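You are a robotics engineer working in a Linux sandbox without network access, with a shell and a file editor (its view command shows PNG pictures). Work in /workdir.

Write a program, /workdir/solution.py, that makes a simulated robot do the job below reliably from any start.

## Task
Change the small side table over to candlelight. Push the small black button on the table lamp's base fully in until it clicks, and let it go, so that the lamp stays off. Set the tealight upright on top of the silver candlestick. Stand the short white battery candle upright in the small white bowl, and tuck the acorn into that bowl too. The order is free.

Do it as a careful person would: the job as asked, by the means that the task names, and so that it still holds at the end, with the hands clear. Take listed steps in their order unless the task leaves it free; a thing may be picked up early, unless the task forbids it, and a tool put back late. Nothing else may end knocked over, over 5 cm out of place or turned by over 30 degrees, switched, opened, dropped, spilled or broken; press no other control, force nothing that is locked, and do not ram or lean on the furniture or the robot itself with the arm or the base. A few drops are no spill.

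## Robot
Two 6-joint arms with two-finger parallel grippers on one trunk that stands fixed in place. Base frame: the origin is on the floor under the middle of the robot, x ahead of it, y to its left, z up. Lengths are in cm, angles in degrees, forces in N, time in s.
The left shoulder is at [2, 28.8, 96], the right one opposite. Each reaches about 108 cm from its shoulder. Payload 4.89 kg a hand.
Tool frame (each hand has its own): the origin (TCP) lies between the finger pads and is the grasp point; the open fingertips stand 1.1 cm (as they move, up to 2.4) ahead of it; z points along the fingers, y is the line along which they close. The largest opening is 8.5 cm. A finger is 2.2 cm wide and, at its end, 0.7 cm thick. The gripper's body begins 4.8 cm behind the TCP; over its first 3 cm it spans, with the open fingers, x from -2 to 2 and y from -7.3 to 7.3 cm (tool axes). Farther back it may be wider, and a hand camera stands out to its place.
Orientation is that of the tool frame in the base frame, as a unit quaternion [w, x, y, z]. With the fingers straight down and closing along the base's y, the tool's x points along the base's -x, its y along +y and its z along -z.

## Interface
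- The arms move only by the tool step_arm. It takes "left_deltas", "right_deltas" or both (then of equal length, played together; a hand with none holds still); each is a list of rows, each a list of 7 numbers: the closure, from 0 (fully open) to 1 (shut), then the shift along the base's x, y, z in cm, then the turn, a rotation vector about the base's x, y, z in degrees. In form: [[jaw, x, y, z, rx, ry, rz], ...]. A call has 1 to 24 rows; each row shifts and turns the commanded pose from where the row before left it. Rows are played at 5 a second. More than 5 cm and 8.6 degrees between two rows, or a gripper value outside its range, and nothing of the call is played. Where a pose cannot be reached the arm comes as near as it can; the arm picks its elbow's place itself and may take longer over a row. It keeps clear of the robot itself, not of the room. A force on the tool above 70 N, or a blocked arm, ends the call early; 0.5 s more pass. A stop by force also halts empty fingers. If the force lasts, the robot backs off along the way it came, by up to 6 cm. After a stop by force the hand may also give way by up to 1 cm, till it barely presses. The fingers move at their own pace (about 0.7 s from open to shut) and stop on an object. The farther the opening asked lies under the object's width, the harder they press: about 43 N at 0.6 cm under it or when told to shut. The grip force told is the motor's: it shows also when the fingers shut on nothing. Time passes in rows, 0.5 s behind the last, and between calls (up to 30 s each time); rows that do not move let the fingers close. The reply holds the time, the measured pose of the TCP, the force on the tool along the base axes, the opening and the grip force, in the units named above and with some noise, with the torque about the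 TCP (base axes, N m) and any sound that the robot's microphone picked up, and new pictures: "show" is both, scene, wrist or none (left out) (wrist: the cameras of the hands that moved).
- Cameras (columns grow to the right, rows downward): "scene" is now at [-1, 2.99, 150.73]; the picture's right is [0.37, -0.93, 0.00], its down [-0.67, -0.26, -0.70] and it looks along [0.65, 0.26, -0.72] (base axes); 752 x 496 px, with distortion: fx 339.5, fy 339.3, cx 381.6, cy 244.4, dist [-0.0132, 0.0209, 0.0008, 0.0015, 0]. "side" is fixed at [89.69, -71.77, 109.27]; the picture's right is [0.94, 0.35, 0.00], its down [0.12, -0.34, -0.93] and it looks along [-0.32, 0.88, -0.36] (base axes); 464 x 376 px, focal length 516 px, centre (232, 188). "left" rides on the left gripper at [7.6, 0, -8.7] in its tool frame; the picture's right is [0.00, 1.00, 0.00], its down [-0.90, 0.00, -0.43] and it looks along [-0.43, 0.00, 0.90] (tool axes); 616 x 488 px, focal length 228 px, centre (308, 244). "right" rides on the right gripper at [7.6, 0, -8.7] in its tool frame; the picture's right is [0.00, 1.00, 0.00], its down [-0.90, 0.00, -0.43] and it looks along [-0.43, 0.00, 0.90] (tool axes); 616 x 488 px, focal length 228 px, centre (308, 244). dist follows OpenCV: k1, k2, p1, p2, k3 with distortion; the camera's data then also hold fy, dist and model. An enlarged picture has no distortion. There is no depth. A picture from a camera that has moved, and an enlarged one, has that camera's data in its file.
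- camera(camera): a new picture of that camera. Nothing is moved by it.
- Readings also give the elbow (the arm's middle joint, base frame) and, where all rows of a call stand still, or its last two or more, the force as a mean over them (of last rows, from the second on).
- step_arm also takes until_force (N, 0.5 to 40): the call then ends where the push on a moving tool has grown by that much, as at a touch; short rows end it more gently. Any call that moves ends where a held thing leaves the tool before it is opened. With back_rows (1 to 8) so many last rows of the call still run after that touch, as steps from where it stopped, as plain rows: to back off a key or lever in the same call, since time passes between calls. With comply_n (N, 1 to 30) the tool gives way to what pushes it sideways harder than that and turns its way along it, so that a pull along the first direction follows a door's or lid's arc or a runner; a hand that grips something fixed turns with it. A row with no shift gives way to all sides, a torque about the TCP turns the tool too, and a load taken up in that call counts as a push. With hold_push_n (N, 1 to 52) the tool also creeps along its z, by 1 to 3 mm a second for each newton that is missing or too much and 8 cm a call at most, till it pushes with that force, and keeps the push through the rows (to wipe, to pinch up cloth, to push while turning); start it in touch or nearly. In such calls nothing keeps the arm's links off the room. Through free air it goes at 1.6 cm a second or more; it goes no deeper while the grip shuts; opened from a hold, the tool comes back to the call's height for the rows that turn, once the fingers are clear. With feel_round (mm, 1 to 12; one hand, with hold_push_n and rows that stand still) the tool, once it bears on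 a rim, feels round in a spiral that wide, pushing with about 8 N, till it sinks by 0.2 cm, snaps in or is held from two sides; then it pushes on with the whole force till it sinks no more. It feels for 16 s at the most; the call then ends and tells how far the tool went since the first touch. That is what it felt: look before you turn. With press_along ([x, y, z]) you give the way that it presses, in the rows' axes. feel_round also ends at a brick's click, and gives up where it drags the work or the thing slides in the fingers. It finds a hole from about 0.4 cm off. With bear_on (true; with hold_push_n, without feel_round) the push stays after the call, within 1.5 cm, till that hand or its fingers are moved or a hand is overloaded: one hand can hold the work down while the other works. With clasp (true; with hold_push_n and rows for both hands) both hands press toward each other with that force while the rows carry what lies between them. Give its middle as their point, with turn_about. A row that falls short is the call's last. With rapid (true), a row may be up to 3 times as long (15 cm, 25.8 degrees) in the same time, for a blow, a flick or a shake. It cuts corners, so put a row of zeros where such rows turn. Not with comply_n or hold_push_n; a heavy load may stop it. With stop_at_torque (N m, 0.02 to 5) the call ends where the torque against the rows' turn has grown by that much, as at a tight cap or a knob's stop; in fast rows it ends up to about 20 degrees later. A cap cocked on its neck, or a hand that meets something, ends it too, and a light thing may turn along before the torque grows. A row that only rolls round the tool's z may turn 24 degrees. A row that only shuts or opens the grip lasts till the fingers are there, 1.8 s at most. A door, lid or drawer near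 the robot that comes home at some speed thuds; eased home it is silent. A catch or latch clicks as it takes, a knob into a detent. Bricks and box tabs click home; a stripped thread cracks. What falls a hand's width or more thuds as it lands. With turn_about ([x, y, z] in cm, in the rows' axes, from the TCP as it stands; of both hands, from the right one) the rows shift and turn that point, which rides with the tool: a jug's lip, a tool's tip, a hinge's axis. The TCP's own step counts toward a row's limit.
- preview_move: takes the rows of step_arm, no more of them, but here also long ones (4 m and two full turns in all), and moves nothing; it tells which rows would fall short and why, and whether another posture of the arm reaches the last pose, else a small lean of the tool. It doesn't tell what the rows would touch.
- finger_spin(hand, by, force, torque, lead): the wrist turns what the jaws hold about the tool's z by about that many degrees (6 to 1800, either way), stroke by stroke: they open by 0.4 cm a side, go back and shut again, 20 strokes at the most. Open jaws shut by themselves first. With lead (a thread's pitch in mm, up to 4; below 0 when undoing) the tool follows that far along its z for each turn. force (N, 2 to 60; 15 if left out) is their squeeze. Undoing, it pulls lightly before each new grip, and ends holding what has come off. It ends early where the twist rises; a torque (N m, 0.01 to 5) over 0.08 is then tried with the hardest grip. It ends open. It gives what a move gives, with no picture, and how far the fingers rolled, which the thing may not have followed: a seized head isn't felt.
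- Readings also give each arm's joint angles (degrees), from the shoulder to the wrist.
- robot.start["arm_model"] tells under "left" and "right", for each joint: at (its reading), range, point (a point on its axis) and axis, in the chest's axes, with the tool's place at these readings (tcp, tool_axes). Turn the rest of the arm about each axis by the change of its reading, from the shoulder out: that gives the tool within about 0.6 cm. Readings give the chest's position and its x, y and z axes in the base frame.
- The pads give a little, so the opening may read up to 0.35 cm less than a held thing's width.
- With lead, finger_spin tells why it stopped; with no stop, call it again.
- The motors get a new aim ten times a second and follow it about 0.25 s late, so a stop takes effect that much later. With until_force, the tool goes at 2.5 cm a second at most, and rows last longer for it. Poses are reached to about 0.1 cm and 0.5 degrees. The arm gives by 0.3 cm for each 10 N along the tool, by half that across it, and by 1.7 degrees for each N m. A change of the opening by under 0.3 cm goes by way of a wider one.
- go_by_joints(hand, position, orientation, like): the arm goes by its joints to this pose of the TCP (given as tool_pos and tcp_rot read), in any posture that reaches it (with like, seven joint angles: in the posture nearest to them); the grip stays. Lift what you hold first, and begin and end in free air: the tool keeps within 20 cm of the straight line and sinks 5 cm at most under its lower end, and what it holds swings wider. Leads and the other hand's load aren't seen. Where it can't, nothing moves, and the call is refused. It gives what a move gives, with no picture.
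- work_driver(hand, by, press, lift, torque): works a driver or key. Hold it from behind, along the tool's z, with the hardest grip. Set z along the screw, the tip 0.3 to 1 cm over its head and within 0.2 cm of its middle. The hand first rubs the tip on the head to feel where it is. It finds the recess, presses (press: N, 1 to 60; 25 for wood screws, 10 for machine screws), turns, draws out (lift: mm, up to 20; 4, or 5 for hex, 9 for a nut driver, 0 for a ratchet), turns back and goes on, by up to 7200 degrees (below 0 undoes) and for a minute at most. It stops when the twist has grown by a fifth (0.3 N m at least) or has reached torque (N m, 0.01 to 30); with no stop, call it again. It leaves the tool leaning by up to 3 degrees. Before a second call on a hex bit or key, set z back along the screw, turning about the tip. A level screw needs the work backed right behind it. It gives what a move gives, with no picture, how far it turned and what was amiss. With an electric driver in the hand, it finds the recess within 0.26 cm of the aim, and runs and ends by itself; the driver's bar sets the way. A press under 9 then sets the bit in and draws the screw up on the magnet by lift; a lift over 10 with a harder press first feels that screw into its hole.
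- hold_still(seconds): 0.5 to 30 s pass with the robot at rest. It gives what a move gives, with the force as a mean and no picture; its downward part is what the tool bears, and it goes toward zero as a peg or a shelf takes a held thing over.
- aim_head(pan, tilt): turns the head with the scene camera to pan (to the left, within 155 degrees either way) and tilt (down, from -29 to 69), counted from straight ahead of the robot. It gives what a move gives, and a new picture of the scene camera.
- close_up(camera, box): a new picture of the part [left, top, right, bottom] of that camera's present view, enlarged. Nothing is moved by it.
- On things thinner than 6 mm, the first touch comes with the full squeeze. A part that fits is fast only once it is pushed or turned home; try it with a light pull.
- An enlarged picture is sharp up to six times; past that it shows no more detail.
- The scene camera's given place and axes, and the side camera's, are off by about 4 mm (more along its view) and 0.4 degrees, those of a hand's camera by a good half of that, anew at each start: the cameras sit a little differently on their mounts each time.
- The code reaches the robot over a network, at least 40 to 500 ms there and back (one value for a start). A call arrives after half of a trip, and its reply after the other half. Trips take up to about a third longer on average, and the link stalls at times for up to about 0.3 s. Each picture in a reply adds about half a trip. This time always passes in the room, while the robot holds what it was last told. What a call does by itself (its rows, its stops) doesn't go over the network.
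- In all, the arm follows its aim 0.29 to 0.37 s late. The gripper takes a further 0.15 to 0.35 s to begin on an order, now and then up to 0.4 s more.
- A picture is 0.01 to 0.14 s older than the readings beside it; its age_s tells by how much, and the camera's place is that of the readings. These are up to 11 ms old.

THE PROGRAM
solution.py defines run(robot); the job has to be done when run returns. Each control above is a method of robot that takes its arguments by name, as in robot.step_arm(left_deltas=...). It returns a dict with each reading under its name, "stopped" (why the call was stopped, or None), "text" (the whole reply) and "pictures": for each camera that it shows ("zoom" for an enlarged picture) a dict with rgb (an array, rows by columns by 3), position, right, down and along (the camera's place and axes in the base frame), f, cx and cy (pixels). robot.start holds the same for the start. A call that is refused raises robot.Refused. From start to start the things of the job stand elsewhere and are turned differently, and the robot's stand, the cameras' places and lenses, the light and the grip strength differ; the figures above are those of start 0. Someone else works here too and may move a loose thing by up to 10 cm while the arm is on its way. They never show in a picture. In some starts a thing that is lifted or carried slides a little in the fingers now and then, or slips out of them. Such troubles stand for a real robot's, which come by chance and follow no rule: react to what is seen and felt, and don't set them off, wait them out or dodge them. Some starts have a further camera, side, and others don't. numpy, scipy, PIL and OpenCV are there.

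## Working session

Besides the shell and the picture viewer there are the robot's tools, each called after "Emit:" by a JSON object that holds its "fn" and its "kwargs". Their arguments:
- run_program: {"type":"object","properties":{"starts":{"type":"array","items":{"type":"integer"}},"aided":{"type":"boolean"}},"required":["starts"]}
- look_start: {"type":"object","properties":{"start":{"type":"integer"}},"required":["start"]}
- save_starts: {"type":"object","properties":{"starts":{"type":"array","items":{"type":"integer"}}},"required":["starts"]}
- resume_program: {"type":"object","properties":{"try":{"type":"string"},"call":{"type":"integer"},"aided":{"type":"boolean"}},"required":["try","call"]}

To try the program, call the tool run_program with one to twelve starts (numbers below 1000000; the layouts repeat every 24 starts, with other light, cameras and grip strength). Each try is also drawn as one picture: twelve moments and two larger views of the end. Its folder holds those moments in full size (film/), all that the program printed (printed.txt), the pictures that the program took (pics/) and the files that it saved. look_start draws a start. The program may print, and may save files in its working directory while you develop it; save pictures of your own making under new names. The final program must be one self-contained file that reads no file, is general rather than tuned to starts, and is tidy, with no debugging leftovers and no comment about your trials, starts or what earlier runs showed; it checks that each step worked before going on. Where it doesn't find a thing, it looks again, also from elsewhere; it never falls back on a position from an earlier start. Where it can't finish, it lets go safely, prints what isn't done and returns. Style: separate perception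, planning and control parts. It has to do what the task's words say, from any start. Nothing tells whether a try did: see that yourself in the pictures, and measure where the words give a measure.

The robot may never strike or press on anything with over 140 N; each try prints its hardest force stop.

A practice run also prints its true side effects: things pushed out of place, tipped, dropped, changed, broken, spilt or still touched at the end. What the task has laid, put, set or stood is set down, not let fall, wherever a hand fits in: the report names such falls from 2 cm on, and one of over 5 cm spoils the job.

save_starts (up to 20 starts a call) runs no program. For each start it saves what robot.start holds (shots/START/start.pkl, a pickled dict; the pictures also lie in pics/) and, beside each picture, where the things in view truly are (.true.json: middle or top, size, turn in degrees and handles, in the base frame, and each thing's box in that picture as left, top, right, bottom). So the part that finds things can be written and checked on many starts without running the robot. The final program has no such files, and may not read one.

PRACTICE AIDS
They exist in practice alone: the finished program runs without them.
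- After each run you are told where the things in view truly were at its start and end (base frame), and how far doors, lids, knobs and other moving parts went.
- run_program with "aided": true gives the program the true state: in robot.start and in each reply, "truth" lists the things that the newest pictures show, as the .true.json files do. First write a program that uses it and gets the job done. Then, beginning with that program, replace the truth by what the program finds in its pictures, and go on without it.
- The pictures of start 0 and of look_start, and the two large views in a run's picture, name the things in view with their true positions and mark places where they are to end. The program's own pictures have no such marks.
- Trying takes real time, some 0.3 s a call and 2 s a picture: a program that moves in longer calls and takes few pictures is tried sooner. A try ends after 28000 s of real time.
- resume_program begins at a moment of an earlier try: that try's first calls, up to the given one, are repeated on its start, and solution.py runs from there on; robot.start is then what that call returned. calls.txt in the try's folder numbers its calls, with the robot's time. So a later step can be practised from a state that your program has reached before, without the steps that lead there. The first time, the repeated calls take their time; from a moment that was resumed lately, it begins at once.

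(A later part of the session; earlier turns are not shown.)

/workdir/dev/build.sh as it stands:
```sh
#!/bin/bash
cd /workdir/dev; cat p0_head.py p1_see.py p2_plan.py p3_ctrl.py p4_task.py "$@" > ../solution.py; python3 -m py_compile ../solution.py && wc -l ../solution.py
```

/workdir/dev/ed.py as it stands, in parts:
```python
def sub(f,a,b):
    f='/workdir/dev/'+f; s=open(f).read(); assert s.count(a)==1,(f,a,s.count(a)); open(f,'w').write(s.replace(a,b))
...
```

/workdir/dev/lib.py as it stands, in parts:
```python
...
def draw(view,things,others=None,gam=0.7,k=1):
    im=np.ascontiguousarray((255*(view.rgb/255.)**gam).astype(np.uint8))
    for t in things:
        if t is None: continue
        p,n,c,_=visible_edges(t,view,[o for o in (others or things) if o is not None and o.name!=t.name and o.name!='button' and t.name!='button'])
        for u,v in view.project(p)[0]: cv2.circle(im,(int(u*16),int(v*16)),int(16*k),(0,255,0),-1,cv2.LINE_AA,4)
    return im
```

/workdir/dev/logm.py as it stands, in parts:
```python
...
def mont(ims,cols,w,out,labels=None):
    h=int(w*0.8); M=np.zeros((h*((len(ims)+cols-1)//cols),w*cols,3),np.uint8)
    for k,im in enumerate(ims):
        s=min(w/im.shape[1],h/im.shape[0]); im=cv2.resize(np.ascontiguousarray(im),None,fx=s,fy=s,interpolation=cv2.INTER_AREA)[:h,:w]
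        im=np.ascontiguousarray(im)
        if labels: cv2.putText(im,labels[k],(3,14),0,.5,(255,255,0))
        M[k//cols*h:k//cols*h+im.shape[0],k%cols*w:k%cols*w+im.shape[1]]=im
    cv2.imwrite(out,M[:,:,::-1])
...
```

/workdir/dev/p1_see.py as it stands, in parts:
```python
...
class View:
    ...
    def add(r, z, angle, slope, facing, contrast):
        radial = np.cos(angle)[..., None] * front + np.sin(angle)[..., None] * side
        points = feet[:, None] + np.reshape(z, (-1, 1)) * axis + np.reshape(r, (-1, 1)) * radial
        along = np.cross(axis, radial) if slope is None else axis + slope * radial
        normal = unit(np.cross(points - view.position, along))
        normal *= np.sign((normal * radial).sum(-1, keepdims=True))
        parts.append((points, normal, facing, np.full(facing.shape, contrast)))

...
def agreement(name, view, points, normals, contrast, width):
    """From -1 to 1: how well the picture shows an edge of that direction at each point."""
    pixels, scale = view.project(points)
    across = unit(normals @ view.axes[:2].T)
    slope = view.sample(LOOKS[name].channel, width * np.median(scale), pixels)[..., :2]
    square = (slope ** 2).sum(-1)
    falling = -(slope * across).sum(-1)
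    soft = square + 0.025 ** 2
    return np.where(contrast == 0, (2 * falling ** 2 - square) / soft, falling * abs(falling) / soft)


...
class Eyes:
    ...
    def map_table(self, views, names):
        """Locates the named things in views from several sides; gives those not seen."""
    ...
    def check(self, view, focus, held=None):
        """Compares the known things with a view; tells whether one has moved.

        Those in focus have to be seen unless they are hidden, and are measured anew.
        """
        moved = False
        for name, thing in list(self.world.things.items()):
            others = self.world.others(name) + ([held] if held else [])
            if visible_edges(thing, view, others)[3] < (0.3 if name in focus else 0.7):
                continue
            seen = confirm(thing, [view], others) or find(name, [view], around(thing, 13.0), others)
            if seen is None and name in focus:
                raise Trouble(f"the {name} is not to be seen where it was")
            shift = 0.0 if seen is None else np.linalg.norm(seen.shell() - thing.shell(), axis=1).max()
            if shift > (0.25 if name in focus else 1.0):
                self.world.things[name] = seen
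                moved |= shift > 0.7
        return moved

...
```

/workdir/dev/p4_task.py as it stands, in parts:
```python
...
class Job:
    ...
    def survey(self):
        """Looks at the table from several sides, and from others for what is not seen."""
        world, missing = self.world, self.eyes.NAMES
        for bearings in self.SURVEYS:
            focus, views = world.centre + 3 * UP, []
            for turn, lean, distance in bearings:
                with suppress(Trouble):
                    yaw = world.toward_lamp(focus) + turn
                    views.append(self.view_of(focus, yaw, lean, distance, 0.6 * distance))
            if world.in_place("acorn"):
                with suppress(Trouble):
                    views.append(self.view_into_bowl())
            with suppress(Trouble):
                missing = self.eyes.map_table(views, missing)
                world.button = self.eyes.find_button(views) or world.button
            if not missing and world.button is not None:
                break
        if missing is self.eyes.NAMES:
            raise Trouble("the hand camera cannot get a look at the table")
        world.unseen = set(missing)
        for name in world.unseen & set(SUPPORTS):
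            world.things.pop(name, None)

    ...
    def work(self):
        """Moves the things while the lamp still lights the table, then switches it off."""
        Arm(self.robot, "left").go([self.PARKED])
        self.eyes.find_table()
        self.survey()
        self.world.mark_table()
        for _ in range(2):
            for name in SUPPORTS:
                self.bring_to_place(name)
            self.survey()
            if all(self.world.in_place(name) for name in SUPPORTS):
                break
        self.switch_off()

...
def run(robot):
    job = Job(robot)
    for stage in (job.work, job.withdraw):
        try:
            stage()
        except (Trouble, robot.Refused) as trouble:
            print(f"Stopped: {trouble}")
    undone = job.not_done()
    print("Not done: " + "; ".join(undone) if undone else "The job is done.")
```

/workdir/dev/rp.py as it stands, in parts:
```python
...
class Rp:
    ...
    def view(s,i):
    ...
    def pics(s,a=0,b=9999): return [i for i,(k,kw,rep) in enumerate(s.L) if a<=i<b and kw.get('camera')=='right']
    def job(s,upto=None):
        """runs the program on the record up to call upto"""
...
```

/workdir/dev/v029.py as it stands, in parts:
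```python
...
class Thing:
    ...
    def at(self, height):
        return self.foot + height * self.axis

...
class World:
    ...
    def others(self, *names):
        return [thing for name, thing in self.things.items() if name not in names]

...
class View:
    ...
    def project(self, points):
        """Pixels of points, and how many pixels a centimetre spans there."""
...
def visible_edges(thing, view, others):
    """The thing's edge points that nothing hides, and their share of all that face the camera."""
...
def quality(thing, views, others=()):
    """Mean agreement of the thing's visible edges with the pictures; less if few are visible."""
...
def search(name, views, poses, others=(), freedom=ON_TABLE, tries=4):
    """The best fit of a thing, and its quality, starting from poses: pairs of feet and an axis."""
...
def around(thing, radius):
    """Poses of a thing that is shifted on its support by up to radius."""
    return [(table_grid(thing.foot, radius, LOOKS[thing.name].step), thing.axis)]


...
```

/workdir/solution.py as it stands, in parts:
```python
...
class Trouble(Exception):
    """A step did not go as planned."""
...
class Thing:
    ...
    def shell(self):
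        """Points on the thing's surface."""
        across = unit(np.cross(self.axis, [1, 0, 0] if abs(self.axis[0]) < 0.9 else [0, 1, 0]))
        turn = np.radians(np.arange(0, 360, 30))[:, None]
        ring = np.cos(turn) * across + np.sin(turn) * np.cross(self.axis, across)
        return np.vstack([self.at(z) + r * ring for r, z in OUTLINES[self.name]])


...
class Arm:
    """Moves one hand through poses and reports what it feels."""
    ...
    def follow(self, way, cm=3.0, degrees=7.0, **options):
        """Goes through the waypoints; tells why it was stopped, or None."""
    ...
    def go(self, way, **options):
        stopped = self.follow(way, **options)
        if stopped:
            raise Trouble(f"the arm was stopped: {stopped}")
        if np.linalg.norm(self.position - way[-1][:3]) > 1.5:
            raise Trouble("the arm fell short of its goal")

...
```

```bash
cd /workdir/dev; cat p2_plan.py
```

```text
# ---------------------------------------------------------------------------
# Planning
# ---------------------------------------------------------------------------

@dataclass(frozen=True)
class Grip:
    """How a thing is handled.

    width: the fingers' gap on it. opening, release: their gap to take it and to let it go.
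    lean: the hand's best lean. askew: how far off its axis it may be taken when it lies.
    slack: how far it can slide down between the pads before it is out of them.
    hover, aside: from how far over and beside its goal it is lowered.
    """
    width: float
    opening: float
    release: float
    lean: float
    askew: float
    slack: float
    hover: float
    aside: float = 0.0


GRIPS = {
    "candle": Grip(6.0, 8.5, 7.2, 20.0, 30.0, 3.2, 6.3),
    "acorn": Grip(2.3, 4.5, 2.9, -9.0, 90.0, 2.0, 5.0, 0.35),
    "tealight": Grip(3.8, 5.8, 5.8, 36.0, 20.0, 1.4, 1.8),
}
LEANS = (-60.0, -52.0, -45.0, -36.0, -28.0, -20.0, -9.0, 0.0, 10.0, 20.0, 28.0, 36.0, 45.0)
YAWS = np.arange(-170.0, 171.0, 10.0)
APPROACH = 7.0


class ArmModel:
    """The joints of one arm, for reach and for the room that its links need."""

    def __init__(self, start, hand, rest_pose):
        model = start["arm_model"][hand]
        chest, axes = np.array(start["chest position"]), np.array(start["chest axes"])
        used = [i for i, axis in enumerate(model["axis"]) if np.any(axis)]
        self.rest_joints = np.array(start[hand + "_joint angles"])[used]
        self.rest_pose = rest_pose
        self.zero = np.array(model["at"])[used]
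        self.limits = np.array(model["range"])[used]
        self.points = chest + np.array(model["point"])[used] @ axes
        self.axes = unit(np.array(model["axis"])[used] @ axes)
        self.tcp = chest + np.array(model["tcp"]) @ axes
        self.tool = (np.array(model["tool_axes"]) @ axes).T

    def forward(self, joints):
        """Joint points, joint axes, TCP and tool axes for rows of joint angles."""
        turn = np.tile(np.eye(3), (len(joints), 1, 1))
        shift = np.zeros((len(joints), 3))
        points, axes = [], []
        for point, axis, angle in zip(self.points, self.axes, np.radians(joints - self.zero).T):
            points.append(turn @ point + shift)
            axes.append(turn @ axis)
            turn = turn @ Rotation.from_rotvec(angle[:, None] * axis).as_matrix()
            shift = points[-1] - turn @ point
        return np.stack(points, 1), np.stack(axes, 1), turn @ self.tcp + shift, turn @ self.tool

    def solve(self, poses):
        """Joint angles at poses, in the posture that the arm starts in; and which are in reach."""
        joints = np.tile(self.rest_joints, (len(poses), 1))
        for share in np.r_[np.linspace(0.125, 1, 8), 1, 1, 1]:
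            aim = self.rest_pose + share * (poses - self.rest_pose)
            points, axes, tcp, tool = self.forward(joints)
            twist = Rotation.from_matrix(tool_axes(aim) @ tool.transpose(0, 2, 1)).as_rotvec()
            error = np.hstack([aim[:, :3] - tcp, 30 * twist])
            rates = np.concatenate([np.cross(axes, tcp[:, None] - points), 30 * axes], 2)
            normal = rates @ rates.transpose(0, 2, 1) + 0.5 * np.eye(6)
            step = np.linalg.solve(normal, rates @ error[..., None])[..., 0]
            joints = joints + np.clip(np.degrees(step), -45, 45)
        inside = (joints > self.limits[:, 0] + 6) & (joints < self.limits[:, 1] - 6)
        bent = (joints[:, 2] > 18) & (np.abs(np.sin(np.radians(joints[:, 4]))) > 0.3)
        return joints, (np.linalg.norm(error, axis=1) < 0.3) & inside.all(1) & bent

    def spheres(self, joints):
        """Centres and radii of spheres that cover forearm and wrist."""
        points, _, _, tool = self.forward(joints)
        elbow, first, second, flange = (points[:, i] for i in (2, 3, 4, 5))
        third = flange - 10.0 * tool[:, :, 2]
        links = [(elbow, first, 0.0, 9, 4.8), (second, first, 2.0, 5, 4.6),
                 (third, second, 2.0, 4, 4.6), (flange, third, 2.5, 5, 4.4)]
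        centres, radii = [], []
        for a, b, cap, count, radius in links:
            centres.extend(np.linspace(a, b + cap * unit(b - a), count))
            radii += [radius] * count
        return np.stack(centres, 1), np.array(radii)


class Planner:
    """Chooses hand poses and ways between them that keep clear of the things."""

    LAMP_MARGIN = 1.0

    def __init__(self, model, world, arm, camera):
        self.model, self.world, self.arm, self.camera = model, world, arm, camera

    # Room

    def gaps(self, points, radii, skip=()):
        """Least distance from spheres to the things, for each pose."""
        gap = np.full(len(points), 20.0)
        for thing in self.world.others(*skip):
            gap = np.minimum(gap, (thing.distance(points) - radii).min(1))
        return gap

    def hand_room(self, poses, opening, skip=(), load=None):
        """Room round the hand and its load; the pads may come near the table."""
        poses = np.atleast_2d(poses)
        spheres, pads = hand_spheres(round(float(opening), 1))
        turn = tool_axes(poses).transpose(0, 2, 1)
        points = poses[:, None, :3] + spheres[:, :3] @ turn
        radii = spheres[:, 3]
        room = np.minimum(self.gaps(points, radii, skip),
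                          (points[:, pads:, 2] - radii[pads:]).min(1) - self.world.level)
        if load is not None:
            points = poses[:, None, :3] + load.shell() @ turn
            room = np.minimum(room, self.gaps(points, 0.0, skip))
        return room

    def arm_room(self, poses):
        """Room round forearm and wrist; negative where the pose is out of reach."""
        poses = np.atleast_2d(poses)
        joints, reached = self.model.solve(poses)
        points, radii = self.model.spheres(joints)
        room = np.minimum(self.gaps(points, radii) - self.LAMP_MARGIN,
                          (points[..., 2] - radii).min(1) - self.world.level - 4.0)
        return np.where(reached, room, -10.0)

    def room(self, poses, opening, load=None):
        return np.minimum(self.hand_room(poses, opening, load=load), self.arm_room(poses))

    def choose(self, poses, costs, opening, rise=0.0, skip=(), enough=1.0):
        """The pose with the best mix of room and cost, also on the way down to it; and its merit."""
        lifts = np.linspace(0, rise, 1 + int(np.ceil(rise / 2.5)))[:, None] * np.eye(5)[2]
        room = np.min([self.hand_room(poses + lift, opening, skip) for lift in lifts], 0)
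        for lift in lifts[[0, -1]]:
            free = room > 0.1
            if free.any():
                room[free] = np.minimum(room[free], self.arm_room(poses[free] + lift) / 2)
        if room.max() <= 0.1:
            raise Trouble("there is no room for the hand")
        merit = np.where(room > 0.1, np.minimum(room, enough) / enough - costs, -np.inf)
        return poses[np.argmax(merit)], merit.max()

    # Ways

    def route(self, goal, opening, load=None, margin=1.5):
        """Waypoints from the present pose to goal: the lowest, most direct way with room."""
        start, goal = self.arm.pose, np.asarray(goal, float)
        lamp = self.world.things["lamp"].foot
        top = max(start[2], goal[2])

        def corner(pose, height, back, inward):
            away = unit(np.r_[pose[:2] - lamp[:2], 0.0])
            place = np.r_[pose[0] - inward, pose[1], max(height, pose[2])] + back * away
            return np.r_[place, pose[3:]]

        ways = [(0.0, [start, goal])]
        heights = np.r_[min(start[2], goal[2]), top + np.array([0, 2, 4, 6, 9, 12, 16])]
        backs = (0, 6, 12, 20)
        for height, first, second, inward in product(heights, backs, backs, (0, 14)):
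            corners = [corner(start, height, first, inward), corner(goal, height, second, inward)]
            if inward:
                corners = [corner(start, height, 0, 0), *corners, corner(goal, height, 0, 0)]
            length = 0.1 + 2 * (height - heights[0] + inward) + first + second
            ways.append((length, [start, *corners, goal]))
        ends = self.room([start, goal], opening, load=load)
        best = (-np.inf, None)
        for _, way in sorted(ways, key=lambda entry: entry[0]):
            poses = subdivide(way, 1.0, 5.0)
            from_ends = np.linalg.norm(poses[:, None, :3] - np.array([start, goal])[:, :3], axis=2)
            needed = np.minimum(margin, (ends - 0.1 + 0.15 * from_ends).min(1))
            spare = (self.hand_room(poses, opening, load=load) - needed).min()
            if spare > best[0]:
                spare = min(spare, (self.arm_room(poses[::2]) - needed[::2]).min())
            if spare >= 0:
                return way[1:]
            if spare > best[0]:
                best = (spare, way)
        way = best[1]
        if self.room(subdivide(way, 1.0, 5.0), opening, load).min() < min(0.4, ends.min() - 0.15):
            raise Trouble("no free way for the hand")
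        return way[1:]

    def ground_track(self, start, goal, radius):
        """Points 1 cm apart from start to goal, over bare table and away from its edges."""
        low = np.minimum(start, goal) - 16
        xs, ys = (np.arange(a, b, 0.75) for a, b in zip(low, np.maximum(start, goal) + 16))
        grid = np.stack(np.meshgrid(xs, ys, indexing="ij"), -1)
        height = np.zeros(grid.shape[:2])
        for thing in self.world.things.values():
            for z in np.arange(0.5, 15.0, 1.0):
                points = np.dstack([grid, np.full(height.shape, self.world.level + z)])
                gap = thing.distance(points) - radius
                height = np.maximum(height, (z + 0.5) * np.where(gap < 0.9, 1.0, 0.1 * (gap < 2.6)))
        edge = np.clip(7.0 - self.world.inland(grid), 0, None) / 4.0
        cost = (1.0 + (height + 0.3) * (1.0 + edge ** 2)).ravel()
        index = np.arange(cost.size).reshape(height.shape)
        graph = sparse.csr_matrix((cost.size, cost.size))
        for i, j in ((1, 0), (0, 1), (1, 1), (1, -1), (2, 1), (2, -1), (1, 2), (1, -2)):
            a = index[2:-2, 2:-2].ravel()
            b = a + i * len(ys) + j
            graph += sparse.csr_matrix((np.hypot(i, j) * (cost[a] + cost[b]), (a, b)), graph.shape)
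        first, last = (index[tuple(np.round((p - low) / 0.75).astype(int))] for p in (start, goal))
        _, before = dijkstra(graph, directed=False, indices=last, return_predecessors=True)
        nodes = [first]
        while nodes[-1] != last:
            nodes.append(before[nodes[-1]])
        track = np.vstack([start, grid.reshape(-1, 2)[nodes[1:-1]], goal])
        track[1:-1] = ndimage.gaussian_filter1d(track, 0.8, axis=0, mode="nearest")[1:-1]
        run = np.r_[0, np.cumsum(np.linalg.norm(np.diff(track, axis=0), axis=1))]
        marks = np.linspace(0, run[-1], int(run[-1]) + 3)
        return np.column_stack([np.interp(marks, run, track[:, k]) for k in (0, 1)])

    def carry(self, goal, opening, load):
        """Waypoints that take the load to goal or over it, as low as there is room.

        Over other things it keeps high enough to clear them even if it slides in the fingers.
        """
        start = self.arm.pose
        ends = [(pose[:3] + tool_axes(pose) @ load.middle)[:2] for pose in (start, goal)]
        track = self.ground_track(*ends, load.radius)
        share = np.linspace(0, 1, len(track))
        lifts, slack = np.arange(1.2, 23.0, 0.5), GRIPS[load.name].slack
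        options = []
        for begin, end in ((0, 1), (0, 0.3), (0.2, 0.6), (0.5, 0.8), (0.75, 1)):
            turned = np.clip((share - begin) / (end - begin), 0, 1)[:, None]
            poses = start + turned * (goal - start)
            turn = tool_axes(poses)
            poses[:, :2] = track - (turn @ load.middle)[:, :2]
            poses[:, 2] = self.world.level - (load.shell() @ turn[:, 2].T).min(0)
            tries = poses[:, None] + lifts[:, None] * np.eye(5)[2]
            tight = self.hand_room(tries.reshape(-1, 5), opening, ["lamp"], load) < 0.7
            lift = np.where(tight.reshape(len(poses), -1), lifts + slack, lifts[0]).max(1)
            lift[[0, -1]] = np.maximum(lift[[0, -1]], [start[2], goal[2]] - poses[[0, -1], 2])
            lift = ndimage.grey_closing(ndimage.maximum_filter1d(lift, 3), 5)
            poses[:, 2] += lift
            options.append((lift.mean() + 0.1 * (1 - end + begin), poses))
        for _, poses in sorted(options, key=lambda option: option[0]):
            if self.room(poses, opening, load).min() > 0.3:
                return poses
        return self.route(goal, opening, load)

    # Poses

    def viewpoint(self, focus, yaw, lean, distance):
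        """A pose near this yaw and lean from which the hand camera sees focus."""
        turns = list(product(yaw + np.array([0, -10, 10]), lean + np.array([0, -5, 5])))
        away = -heading(self.world.toward_lamp(focus))
        places = [focus + back * away for back in (0, 4, 8, 12)]
        poses = poses_with(self.camera + distance * np.array([-0.2, 0, 0.98]), places, turns)
        return self.choose(poses, 0.01 * np.arange(len(poses)), 8.5, enough=2.0)[0]

    def grips(self, thing):
        """Groups of poses that grip a thing, with costs; all of a group hold it alike.

        A lying thing turns square to the fingers as they close, so it may be taken askew.
        """
        if thing.tilt < 12 or thing.tilt > 168:
            sides, askew, heights = [0.0], YAWS, [6.0]
            costs = np.zeros(len(YAWS))
        else:
            sides, heights = azimuth(thing.axis) + np.array([0, 180]), [6.0, 3.7]
            askew = np.array(sorted(YAWS[abs(YAWS) <= GRIPS[thing.name].askew], key=abs))
            costs = abs(askew) / 40
        for side, lean in product(sides, LEANS):
            turns = [((side + turn + 180) % 360 - 180, lean) for turn in askew]
            if thing.name == "candle":
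                for height in heights:
                    yield poses_with(np.zeros(3), [thing.at(height)], turns), costs
            else:
                sine = np.sin(np.radians(lean))
                low = thing.shell()[:, 2].min() + 0.35 + 1.1 * abs(sine)
                tip = [0, 0, tip_ahead(GRIPS[thing.name].width)]
                poses = poses_with(tip, [np.r_[thing.middle[:2], low]], turns)
                poses[:, :3] += (0.3 * np.sign(sine) + 0.7 * sine) * heading(poses[:, 3])
                yield poses, costs

    def facing_costs(self, poses, turn=0.0):
        """Favours poses whose wrist leans away from the lamp, or so far round from that."""
        lamp = self.world.toward_lamp(poses[:, :3].mean(0)) + turn
        return turn_between(poses[:, 3], lamp - 180 * (poses[:, 4] < 0)) / 200

    def tuck(self, load, candle_foot):
        """Poses that hold the acorn all round the candle, with costs that favour a wide gap."""
        bowl, lean = self.world.things["bowl"], GRIPS["acorn"].lean
        outward = (load.shell() - load.middle) @ tool_axes([0, 0, 0, 0, lean])[0]
        if np.ptp(outward) > 2.75:
            raise Trouble("the acorn does not fit beside the candle as it is held")
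        poses = poses_with(load.middle, [np.zeros(3)], [(yaw, lean) for yaw in YAWS])
        places = candle_foot + (3.1 - outward.min()) * heading(YAWS)
        places[:, 2] = bowl.foot[2] + 3.2
        poses[:, :3] += places
        out = np.linalg.norm(places[:, :2] - bowl.foot[:2], axis=1)
        slant = 1 - abs(tool_axes(poses[0]) @ load.axis)[2]
        return poses, 3.0 * (out - out.min()) + 2.0 * slant + self.facing_costs(poses)

    def gap_side(self):
        """The side of the bowl from which the acorn is best tucked in."""
        bowl, acorn = self.world.things["bowl"], self.world.things.get("acorn")
        poses, costs = self.tuck(Thing("acorn", 2.6 * UP, -UP), bowl.foot)
        if acorn is not None:
            costs += turn_between(poses[:, 3], azimuth(acorn.foot - bowl.foot)) / 150
        pose, _ = self.choose(poses, costs, 3.0, 8.0, ("bowl", "candle", "acorn"), enough=2.0)
        return heading(pose[3])

    def final_poses(self, load):
        """Poses that hold the load where the job wants it, with costs."""
        world = self.world
        support = world.things[SUPPORTS[load.name]]
        if load.name == "acorn":
            if not world.in_place("candle"):
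                raise Trouble("the candle has to stand in the bowl first")
            return self.tuck(load, world.things["candle"].foot)
        foot = support.at(support.height if load.name == "tealight" else BOWL_FLOOR)
        if load.name == "candle":
            foot = foot - 0.55 * self.gap_side()
        lean = np.degrees(np.arctan2(-load.axis[0], -load.axis[2]))
        if abs(lean) > 62:
            raise Trouble(f"the {load.name} cannot be stood up from this grip")
        poses = poses_with(load.foot, [foot], [(yaw, lean) for yaw in YAWS])
        return poses, self.facing_costs(poses)

    def free_spots(self, name, near):
        """Bare places on the table, clear of its edges and of the other things."""
        spots = table_grid(self.world.centre, 30.0, 1.5)
        gap = self.gaps(spots[:, None] + np.array([0.5, 4.5])[:, None] * UP, 0.0, [name])
        merit = (np.minimum(gap, 9.0) + np.minimum(self.world.inland(spots), 6.0)
                 - 0.05 * np.linalg.norm(spots[:, :2] - near[:2], axis=1))
        merit[(gap < 5.5) | (self.world.inland(spots) < 2.0)] = -np.inf
        chosen = []
        while len(chosen) < 3 and merit.max() > -np.inf:
            chosen.append(spots[np.argmax(merit)])
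            merit[np.linalg.norm(spots - chosen[-1], axis=1) < 6.0] = -np.inf
        if not chosen:
            raise Trouble("there is no free place on the table")
        return chosen

    def table_poses(self, load):
        """Poses that put the load on the bare table, with costs.

        It is stood up if the grip allows, and else laid with its top away from the lamp.
        """
        spots = self.free_spots(load.name, self.arm.position)
        upright = np.degrees(np.arctan2(-load.axis[0], -load.axis[2]))
        leans = (upright + np.array([0, 90, -90]) + 180) % 360 - 180
        if abs(leans).min() > 62:
            raise Trouble(f"the {load.name} cannot be put down from this grip")
        poses = poses_with(load.middle, spots, list(product(YAWS, leans[abs(leans) <= 62])))
        turn = tool_axes(poses)
        poses[:, 2] = self.world.level - (load.shell() @ turn[:, 2].T).min(0)
        axes = turn @ load.axis
        handy = -heading(self.world.toward_lamp(spots[0]) - 40)
        return poses, np.where(axes[:, 2] > 0.9, self.facing_costs(poses), 3.0 - axes @ handy)

    def put_down(self, load, final, yaw=None):
        """The best pose to let the load go, at its goal or on the table; and its merit."""
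        poses, costs = (self.final_poses if final else self.table_poses)(load)
        costs = costs + np.maximum(abs(poses[:, 4]) - 45, 0) / 10
        if yaw is not None:
            costs = costs + abs(poses[:, 3] - yaw) / 60
        grip = GRIPS[load.name]
        skip = ("acorn", "bowl", "candle") if final and load.name == "acorn" else (load.name,)
        return self.choose(poses, costs, grip.release, grip.hover if final else APPROACH, skip)

    def pick_up(self, thing, blocked=()):
        """The best pose and opening to grip a thing, and whether it then goes straight to its goal.

        Poses like those at which the hand was blocked are avoided.
        """
        grip = GRIPS[thing.name]
        for opening, final in product((grip.opening, grip.width + 1.1), (True, False)):
            plans = []
            for poses, costs in self.grips(thing):
                with suppress(Trouble):
                    load = thing.seen_from(poses[0, :3], tool_axes(poses[0]))
                    self.choose(poses, costs, opening, APPROACH)
                    goal, merit = self.put_down(load, final)
                    cameras = poses[:, :3] + tool_axes(poses) @ self.camera
                    costs = (costs + abs(poses[:, 3:] - [goal[3], grip.lean]) @ [1 / 200, 1 / 40]
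                             + hidden(cameras, thing.middle, self.world.others(thing.name))
                             + sum(3.0 * (abs(poses - bad) < [2, 2, 2, 25, 12]).all(1)
                                   for bad in blocked))
                    pose, more = self.choose(poses, costs, opening, APPROACH)
                    plans.append((merit + more, pose))
            if plans:
                return max(plans, key=lambda plan: plan[0])[1], opening, final
        raise OutOfReach(f"there is no way to grip the {thing.name}")

    def button_pose(self):
        """The pose at which the corner of the shut fingers meets the top of the button."""
        button = self.world.button
        poses = poses_with([1.0, 0, 2.4], [button.at(button.height)],
                           list(product(np.arange(-175.0, 176.0, 5.0), (35.0, 40.0, 45.0))))
        costs = self.facing_costs(poses, -25.0) + poses[:, 4] / 200
        pose, _ = self.choose(poses + [0, 0, 1.5, 0, 0], costs, 0.0, 1.5, enough=2.0)
        return shifted(pose, -1.5 * UP)
```

```bash
cd /workdir/dev; cat ed.py; ./build.sh; awk 'length>100 {print FILENAME": "FNR": "$0}' p0_head.py p1_see.py p2_plan.py p3_ctrl.py p4_task.py; python3 -m pyflakes ../solution.py 2>&1 | head; python3 -m pycodestyle --max-line-length=100 ../solution.py 2>&1 | head; ls /workdir /workdir/runs 2>/dev/null | tail -40; cat rp.py; cat marg.py
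```

```text
def sub(f,a,b):
    f='/workdir/dev/'+f; s=open(f).read(); assert s.count(a)==1,(f,a,s.count(a)); open(f,'w').write(s.replace(a,b))
def between(f,a,b,new):
    f='/workdir/dev/'+f; s=open(f).read(); i=s.index(a); j=s.index(b,i) if b else len(s); open(f,'w').write(s[:i]+new+s[j:])
1559 ../solution.py
p1_see.py: 194:     return np.where(contrast == 0, (2 * falling ** 2 - square) / soft, falling * abs(falling) / soft)
p1_see.py: 518:             shift = 0.0 if seen is None else np.linalg.norm(seen.shell() - thing.shell(), axis=1).max()
p2_plan.py: 137:         """The pose with the best mix of room and cost, also on the way down to it; and its merit."""
python3.13: No module named pyflakes
python3.13: No module named pycodestyle
024_start48
024_start49
024_start50
024_start51
024_start52
024_start53
025_start11
025_start14
025_start2
025_start4
025_start7
025_start9
026_start54
026_start55
026_start56
026_start57
026_start58
026_start59
026_start60
026_start61
026_start62
026_start63
026_start64
026_start65
027_start61
028_start13
028_start2
028_start6
029_start66
029_start67
029_start68
029_start69
029_start70
029_start71
029_start72
029_start73
029_start74
029_start75
029_start76
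029_start77
from lib import *
from rec import load as _load, pose as _pose
exec(open('/workdir/dev/p3_ctrl.py').read()+open('/workdir/dev/p4_task.py').read())
class Rp:
    def __init__(s,r,things=None,first=None):
        s.S,s.L=_load(r); s.mount=None
    def view(s,i):
        k,kw,rep=s.L[i]; p=list(rep['pictures'].values())[0]
        if kw.get('camera','scene')=='scene': return View(p)
        j=max(j for j in range(i) if s.L[j][0]=='step_arm') if any(s.L[j][0]=='step_arm' for j in range(i)) else None
        r=s.S if j is None else s.L[j][2]
        w,x,y,z=r['right_tcp_rot']; A=Rotation.from_quat([x,y,z,w]).as_matrix()
        sp=hand_spheres(round(r['right_opening'],1))[0][:-2].copy(); sp[:,:3]=r['right_tool_pos']+sp[:,:3]@A.T
        v=View(p,sp); v.tcp=np.array(r['right_tool_pos']); v.tool=A
        return v if s.mount is None else v.corrected(s.mount)
    def pics(s,a=0,b=9999): return [i for i,(k,kw,rep) in enumerate(s.L) if a<=i<b and kw.get('camera')=='right']
    def job(s,upto=None):
        """runs the program on the record up to call upto"""
        class Stop(BaseException): pass
        class R:
            start=s.S; Refused=KeyError; n=0
            def __getattr__(r,k):
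                def f(**kw):
                    if r.n>=upto: raise Stop
                    assert s.L[r.n][0]==k,(r.n,k,s.L[r.n][0]); r.n+=1; return s.L[r.n-1][2]
                return f
        job=Job(R())
        try: job.work()
        except Stop: pass
        s.mount=job.eyes.mount
        return job
def trace(r,what): return [tuple(map(int,l.split()[0].split('-'))) for l in open(f'/workdir/runs/{r}/trace.txt') if ' '+what+' ' in l]
def world0(r):
    R=Rp(r); job=R.job(trace(r,'survey')[0][1]); return R,job
def truth_at(R,a,b):
    return tru(*[R.L[i][2] for i in range(a,b) if R.L[i][2].get('truth')])
import os; os.environ['OMP_NUM_THREADS']='1'; os.environ['OPENBLAS_NUM_THREADS']='1'
from rp import *
import rp, lib
from multiprocessing import Pool
cv2.setNumThreads(1)
def one(r):
    out=[]; G=Eyes.locate.__globals__
    s0,c0,l0=G['search'],G['confirm'],Eyes.locate
    st=[]
    def search(name,*a,**k):
        t,q=s0(name,*a,**k); st.append(round(q,2)); return t,q
    def locate(self,name,views,others):
        st.clear(); t=l0(self,name,views,others); out.append(('\n  L ' if name=='bowl' else '')+f'{name[:7]}{st}'); return t
    def confirm(thing,views,others):
        s=G['refine'](thing,views,others,ON_TABLE,.5); q=G['quality'](s,views,others)
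        if q<LOOKS[thing.name].sure: out.append(f'c:{thing.name[:7]}{q:.2f}')
        return c0(thing,views,others)
    G['search']=search; G['confirm']=confirm; Eyes.locate=locate
    R=Rp(r)
    try: R.job(len(R.L))
    except AssertionError as e: out.append('DIVERGED '+str(e))
    G['search']=s0; G['confirm']=c0; Eyes.locate=l0
    return r+' '+' '.join(out)
if __name__=='__main__':
    rs=[os.path.basename(p) for a in sys.argv[1:] for p in sorted(glob.glob('/workdir/runs/'+a))]
    with Pool(os.cpu_count()) as p:
        for s in p.imap(one,rs): print(s,flush=True)
```

```bash
cd /workdir/dev; timeout 500 python3 marg.py '029_start66'; cat ../runs/029_start66/trace.txt | tail -30; cat ../runs/029_start66/printed.txt; cat rec.py; cat lib.py | head -40
```

```text
029_start66 
  L bowl[0.95] lamp[0.7] candles[0.73] candle[0.96] tealigh[0.95] acorn[0.91] c:tealigh0.75 
  L bowl[0.97] lamp[0.72] candles[0.65] candle[0.79] tealigh[0.69, 0.5, 0.69, 0.36] acorn[0.85] tealigh[0.94]
20-20 check [['bowl']] -> False cpu 0.3
20-23 lower [] -> True cpu 0.0
17-25 put [True] -> None cpu 2.0
26-26 check [['bowl', 'candle']] -> False cpu 0.4
25-26 check_placed ['candle'] -> None cpu 0.5
26-26 pick_up [[]] -> (array([ 82.18,   2.77,  64.02, -50.  , -20.  ]), 4.5, True) cpu 1.6
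29-29 check [['acorn']] -> False cpu 0.2
31-31 check [['acorn']] -> False cpu 0.2
26-33 pick ['acorn'] -> True cpu 2.5
36-36 check [['bowl', 'candle']] -> False cpu 0.1
36-39 lower [] -> True cpu 0.0
33-41 put [True] -> None cpu 1.1
44-44 check [['bowl', 'acorn']] -> False cpu 0.3
41-44 check_placed ['acorn'] -> None cpu 0.5
44-44 pick_up [[]] -> (array([ 75.77,  -3.63,  63.88, 130.  ,  36.  ]), 5.8, True) cpu 1.3
48-48 check [['tealight']] -> False cpu 0.2
50-50 check [['tealight']] -> False cpu 0.1
44-51 pick ['tealight'] -> True cpu 1.9
54-54 check [['candlestick']] -> False cpu 0.2
54-56 lower [] -> True cpu 0.0
51-58 put [True] -> None cpu 1.1
59-59 check [['candlestick', 'tealight']] -> False cpu 0.3
58-59 check_placed ['tealight'] -> None cpu 0.3
70-70 map_table  -> ['tealight'] cpu 53.8
80-80 map_table  -> [] cpu 0.4
59-80 survey [] -> None cpu 59.3
80-81 shade_brightness [] -> 250.33333333333334 cpu 0.0
81-88 press_button [] -> None cpu 0.7
88-89 shade_brightness [] -> 87.66666666666667 cpu 0.0
89-89 let_go [] -> None cpu 0.0
The job is done.
import pickle,sys,numpy as np
from logm import mont
from scipy.spatial.transform import Rotation
np.set_printoptions(suppress=True,precision=1,linewidth=200)
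def load(r): return pickle.load(open(f'/workdir/runs/{r}/rec.pkl','rb'))
def pose(rep):
    w,x,y,z=rep['right_tcp_rot']; A=Rotation.from_quat([x,y,z,w]).as_matrix(); yaw=np.degrees(np.arctan2(A[1,1],A[0,1]))-90; yaw=(yaw+180)%360-180
    return np.r_[rep['right_tool_pos'],yaw,np.degrees(np.arctan2(A[:2,2]@[np.cos(np.radians(yaw)),np.sin(np.radians(yaw))],-A[2,2]))]
if __name__=='__main__':
    S,L=load(sys.argv[1]); a,b=int(sys.argv[2]),int(sys.argv[3]); ims=[];lab=[]
    for i,(k,kw,rep) in enumerate(L):
        if not a<=i<b: continue
        if k=='step_arm':
            if 'q' not in sys.argv: print(i,rep['clock'],len(kw.get('right_deltas',[])),kw.get('until_force',''),pose(rep),rep['right_opening'],np.array(rep['right_ft_force']),rep.get('heard') or '',(rep['stopped'] or '')[:90])
        else:
            for p in rep['pictures'].values(): ims.append(p['rgb']); lab.append(str(i))
    if ims: mont(ims,min(5,len(ims)),400 if len(ims)>3 else 600,'/workdir/pics/a.png',lab)
import sys,pickle,glob,time; sys.path.insert(0,'/workdir/dev')
exec(''.join(open(f'/workdir/dev/{f}.py').read() for f in ('p0_head','p1_see','p2_plan')))
from logm import mont
np.set_printoptions(suppress=True,linewidth=200,precision=2)
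N={'small bowl':'bowl','short battery candle':'candle','tealight':'tealight','acorn':'acorn','candlestick':'candlestick','table lamp':'lamp'}
RUNS=sorted(glob.glob('/workdir/runs/00[79]_*'))
def getlog(r): return pickle.load(open(r+'/log.pkl','rb'))
def mkview(e):
    if e['cam']!='right': return View(e['pic'])
    sp=hand_spheres(round(e['opening'],1))[0][:-2].copy(); sp[:,:3]=e['pose'][:3]+sp[:,:3]@e['axes'].T
    return View(e['pic'],sp)
def tru(*es):
    T={}
    for e in es:
        for t in e['truth']:
            if t['name'] in N: T[N[t['name']]]=Thing(N[t['name']],np.r_[t['centre'][:2],t['foot_top_z'][0]])
            if 'switch' in t['name']: T['button']=Thing('button',np.array(t['handles'][0])-[0,0,1.2])
    return T
def draw(view,things,others=None,gam=0.7,k=1):
    im=np.ascontiguousarray((255*(view.rgb/255.)**gam).astype(np.uint8))
    for t in things:
        if t is None: continue
        p,n,c,_=visible_edges(t,view,[o for o in (others or things) if o is not None and o.name!=t.name and o.name!='button' and t.name!='button'])
        for u,v in view.project(p)[0]: cv2.circle(im,(int(u*16),int(v*16)),int(16*k),(0,255,0),-1,cv2.LINE_AA,4)
    return im
```

```bash
cd /workdir/dev; cat > /tmp/t66.py <<'EOF'
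import sys; sys.path.insert(0,'/workdir/dev')
from rp import *
R=Rp('029_start66'); job=R.job(59)
ids=R.pics(59,70); vs=[R.view(i) for i in ids]
W=job.world; t=W.things['tealight']; print(t.foot, W.things['candlestick'].at(14))
oth=W.others('tealight')
for i,v in zip(ids,vs):
    print(i,quality(t,[v],oth),visible_edges(t,v,oth)[3], v.project(t.middle), v.size)
t2,q=search('tealight',vs,around(t,2.5),oth); print(t2.foot,q)
for i,v in zip(ids,vs): print(i,quality(t2,[v],oth))
mont([draw(v,[t2],oth) for v in vs],3,616,'/workdir/pics/a.png',[str(i) for i in ids])
EOF
python3 /tmp/t66.py
```

```text
[64.  10.4 75. ] [64.1 10.4 75. ]
61 0.1448301443684093 1.0 (array([369.7, 399.8]), np.float64(14.98427977528679)) [616 488]
63 0.8262499356358656 0.525 (array([441.8, 389.8]), np.float64(22.601036861586167)) [616 488]
65 0.915933889110566 1.0 (array([386.2, 351.9]), np.float64(18.35910603277029)) [616 488]
67 0.9104199278124655 0.725 (array([226.1,  57. ]), np.float64(28.823612478887625)) [616 488]
69 0.0 0.0 (array([ 935.8, -703.7]), np.float64(71.96900424417944)) [616 488]
[64.1 10.3 75. ] 0.6936769222495286
61 0.15460330199483605
63 0.8685393920585499
65 0.9117491901227015
67 0.9406073494130047
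69 0.0
```

View /workdir/pics/a.png

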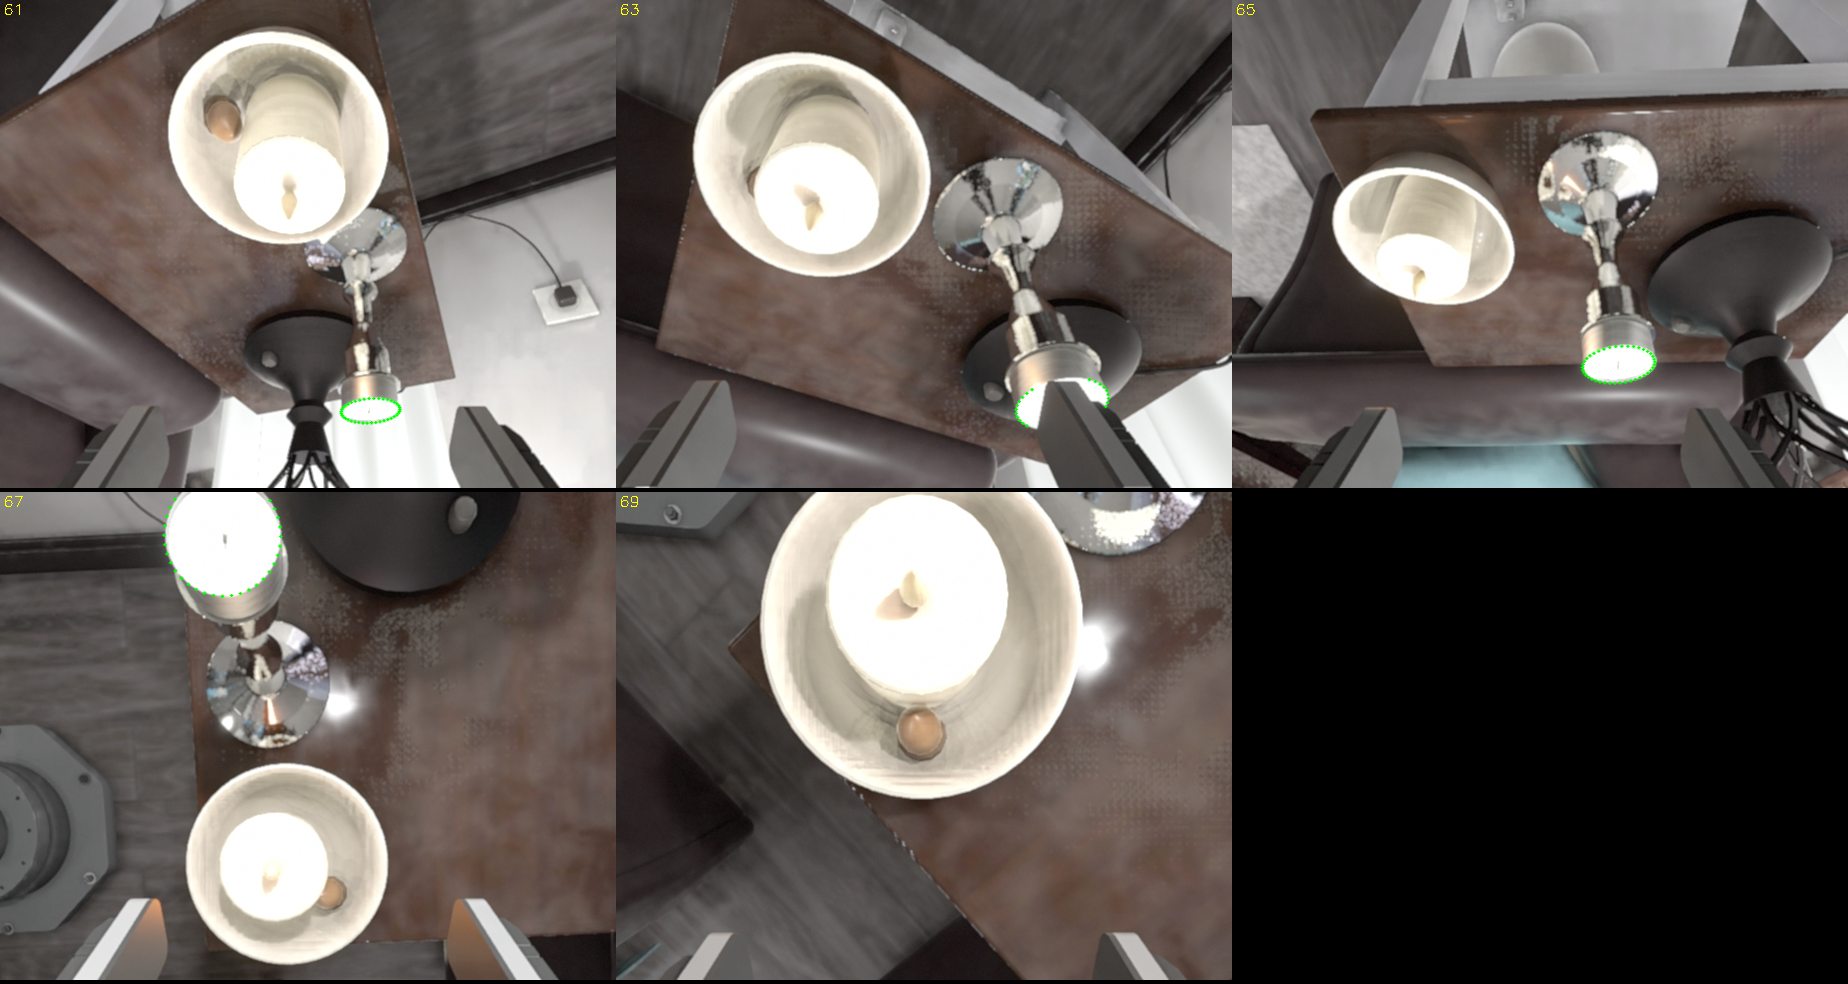

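```bash
cd /workdir/dev; cat > /tmp/e.py <<'EOF'
import sys; sys.path.insert(0,'/workdir/dev')
from ed import *
sub('p1_see.py','''    soft = square + 0.025 ** 2
    return np.where(contrast == 0, (2 * falling ** 2 - square) / soft, falling * abs(falling) / soft)
''','''    match = np.where(contrast == 0, 2 * falling ** 2 - square, falling * abs(falling))
    return match / (square + 0.025 ** 2)
''')
sub('p1_see.py','''            if seen is None and name in focus:
                raise Trouble(f"the {name} is not to be seen where it was")
            shift = 0.0 if seen is None else np.linalg.norm(seen.shell() - thing.shell(), axis=1).max()
''','''            if seen is None and name in focus:
                raise Trouble(f"the {name} is not to be seen where it was")
            shift = np.linalg.norm((seen or thing).shell() - thing.shell(), axis=1).max()
''')
sub('p2_plan.py','''"""The pose with the best mix of room and cost, also on the way down to it; and its merit."""''',
 '''"""The pose with the best mix of room (also on the way down) and cost; and its merit."""''')
sub('p4_task.py','''        world, missing = self.world, self.eyes.NAMES
''','''        world, missing, mapped = self.world, self.eyes.NAMES, False
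''')
sub('p4_task.py','''                missing = self.eyes.map_table(views, missing)
''','''                missing, mapped = self.eyes.map_table(views, missing), True
''')
sub('p4_task.py','''        if missing is self.eyes.NAMES:
''','''        if not mapped:
''')
sub('p4_task.py','''        Arm(self.robot, "left").go([self.PARKED])
''','''        Arm(self.robot, "left").follow([self.PARKED])
''')
sub('p4_task.py','''        except (Trouble, robot.Refused) as trouble:
            print(f"Stopped: {trouble}")
''','''        except Exception as trouble:
            print(f"Stopped: {trouble!r}")
''')
EOF
python3 /tmp/e.py; ./build.sh; awk 'length>100' ../solution.py
python3 - <<'EOF'
import ast,re
s=open('/workdir/solution.py').read(); t=ast.parse(s)
names=set()
for n in ast.walk(t):
    if isinstance(n,(ast.FunctionDef,ast.ClassDef)): names.add(n.name)
    if isinstance(n,(ast.Import,ast.ImportFrom)): names|={a.asname or a.name for a in n.names}
    if isinstance(n,ast.Name) and isinstance(n.ctx,ast.Store): names.add(n.id)
    if isinstance(n,ast.Attribute) and isinstance(n.ctx,ast.Store): names.add(n.attr)
    if isinstance(n,ast.arg): names.add(n.arg)
for k in sorted(names):
    if len(re.findall(r'\b'+k+r'\b',s))<2: print('once',k)
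for f in ast.walk(t):
    if isinstance(f,ast.FunctionDef):
        st={n.id for n in ast.walk(f) if isinstance(n,ast.Name) and isinstance(n.ctx,ast.Store)}|{a.arg for a in f.args.args}
        ld={n.id for n in ast.walk(f) if isinstance(n,ast.Name) and isinstance(n.ctx,ast.Load)}
        if st-ld-{'_','self'}: print(f.name,st-ld-{'_','self'})
L=s.split('\n')
for i,l in enumerate(L):
    if l.startswith('# ----') and L[i+1].startswith('# ') : print(i,[x[:20] for x in L[i-3:i]], L[i+1])
print(len(re.findall(r'\n\n\n\n',s)))
EOF
```

```text
1559 ../solution.py
54 ['    """A thing lies ', '', ''] # Geometry
262 ['            return o', '        return out <', ''] # Perception
804 ['            raise Tr', '        return float', ''] # Planning
1205 ['        pose, _ = se', '        return shift', ''] # Control
1287 ['', '', ''] # The job
1
```

```bash
cd /workdir/dev; python3 - <<'EOF'
for i,f in enumerate(['p0_head.py','p1_see.py','p2_plan.py','p3_ctrl.py','p4_task.py']):
    s=open(f).read().strip('\n')+'\n'
    open(f,'w').write(('\n\n' if i else '')+s)
EOF
./build.sh; grep -n -B3 '^# -----' ../solution.py | head -60; cp ../solution.py v030.py; tail -15 ../solution.py
```

```text
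1561 ../solution.py
52-    """A thing lies where the hand cannot grip it."""
53-
54-
55:# ---------------------------------------------------------------------------
56-# Geometry
57:# ---------------------------------------------------------------------------
--
261-        return out < 0.6 and up > support.height and thing.tilt < 6
262-
263-
264:# ---------------------------------------------------------------------------
265-# Perception
266:# ---------------------------------------------------------------------------
--
804-        return float(np.median(view.rgb[pixels[:, 1], pixels[:, 0]].mean(1)))
805-
806-
807:# ---------------------------------------------------------------------------
808-# Planning
809:# ---------------------------------------------------------------------------
--
1206-        return shifted(pose, -1.5 * UP)
1207-
1208-
1209:# ---------------------------------------------------------------------------
1210-# Control
1211:# ---------------------------------------------------------------------------
--
1287-        self.play(np.zeros((4, 6)))
1288-
1289-
1290:# ---------------------------------------------------------------------------
1291-# The job
1292:# ---------------------------------------------------------------------------

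    def not_done(self):
        undone = [text for name, text in self.GOALS.items() if not self.world.in_place(name)]
        return undone + ([] if self.lamp_off else ["the lamp is not off"])


def run(robot):
    job = Job(robot)
    for stage in (job.work, job.withdraw):
        try:
            stage()
        except Exception as trouble:
            print(f"Stopped: {trouble!r}")
    undone = job.not_done()
    print("Not done: " + "; ".join(undone) if undone else "The job is done.")
```

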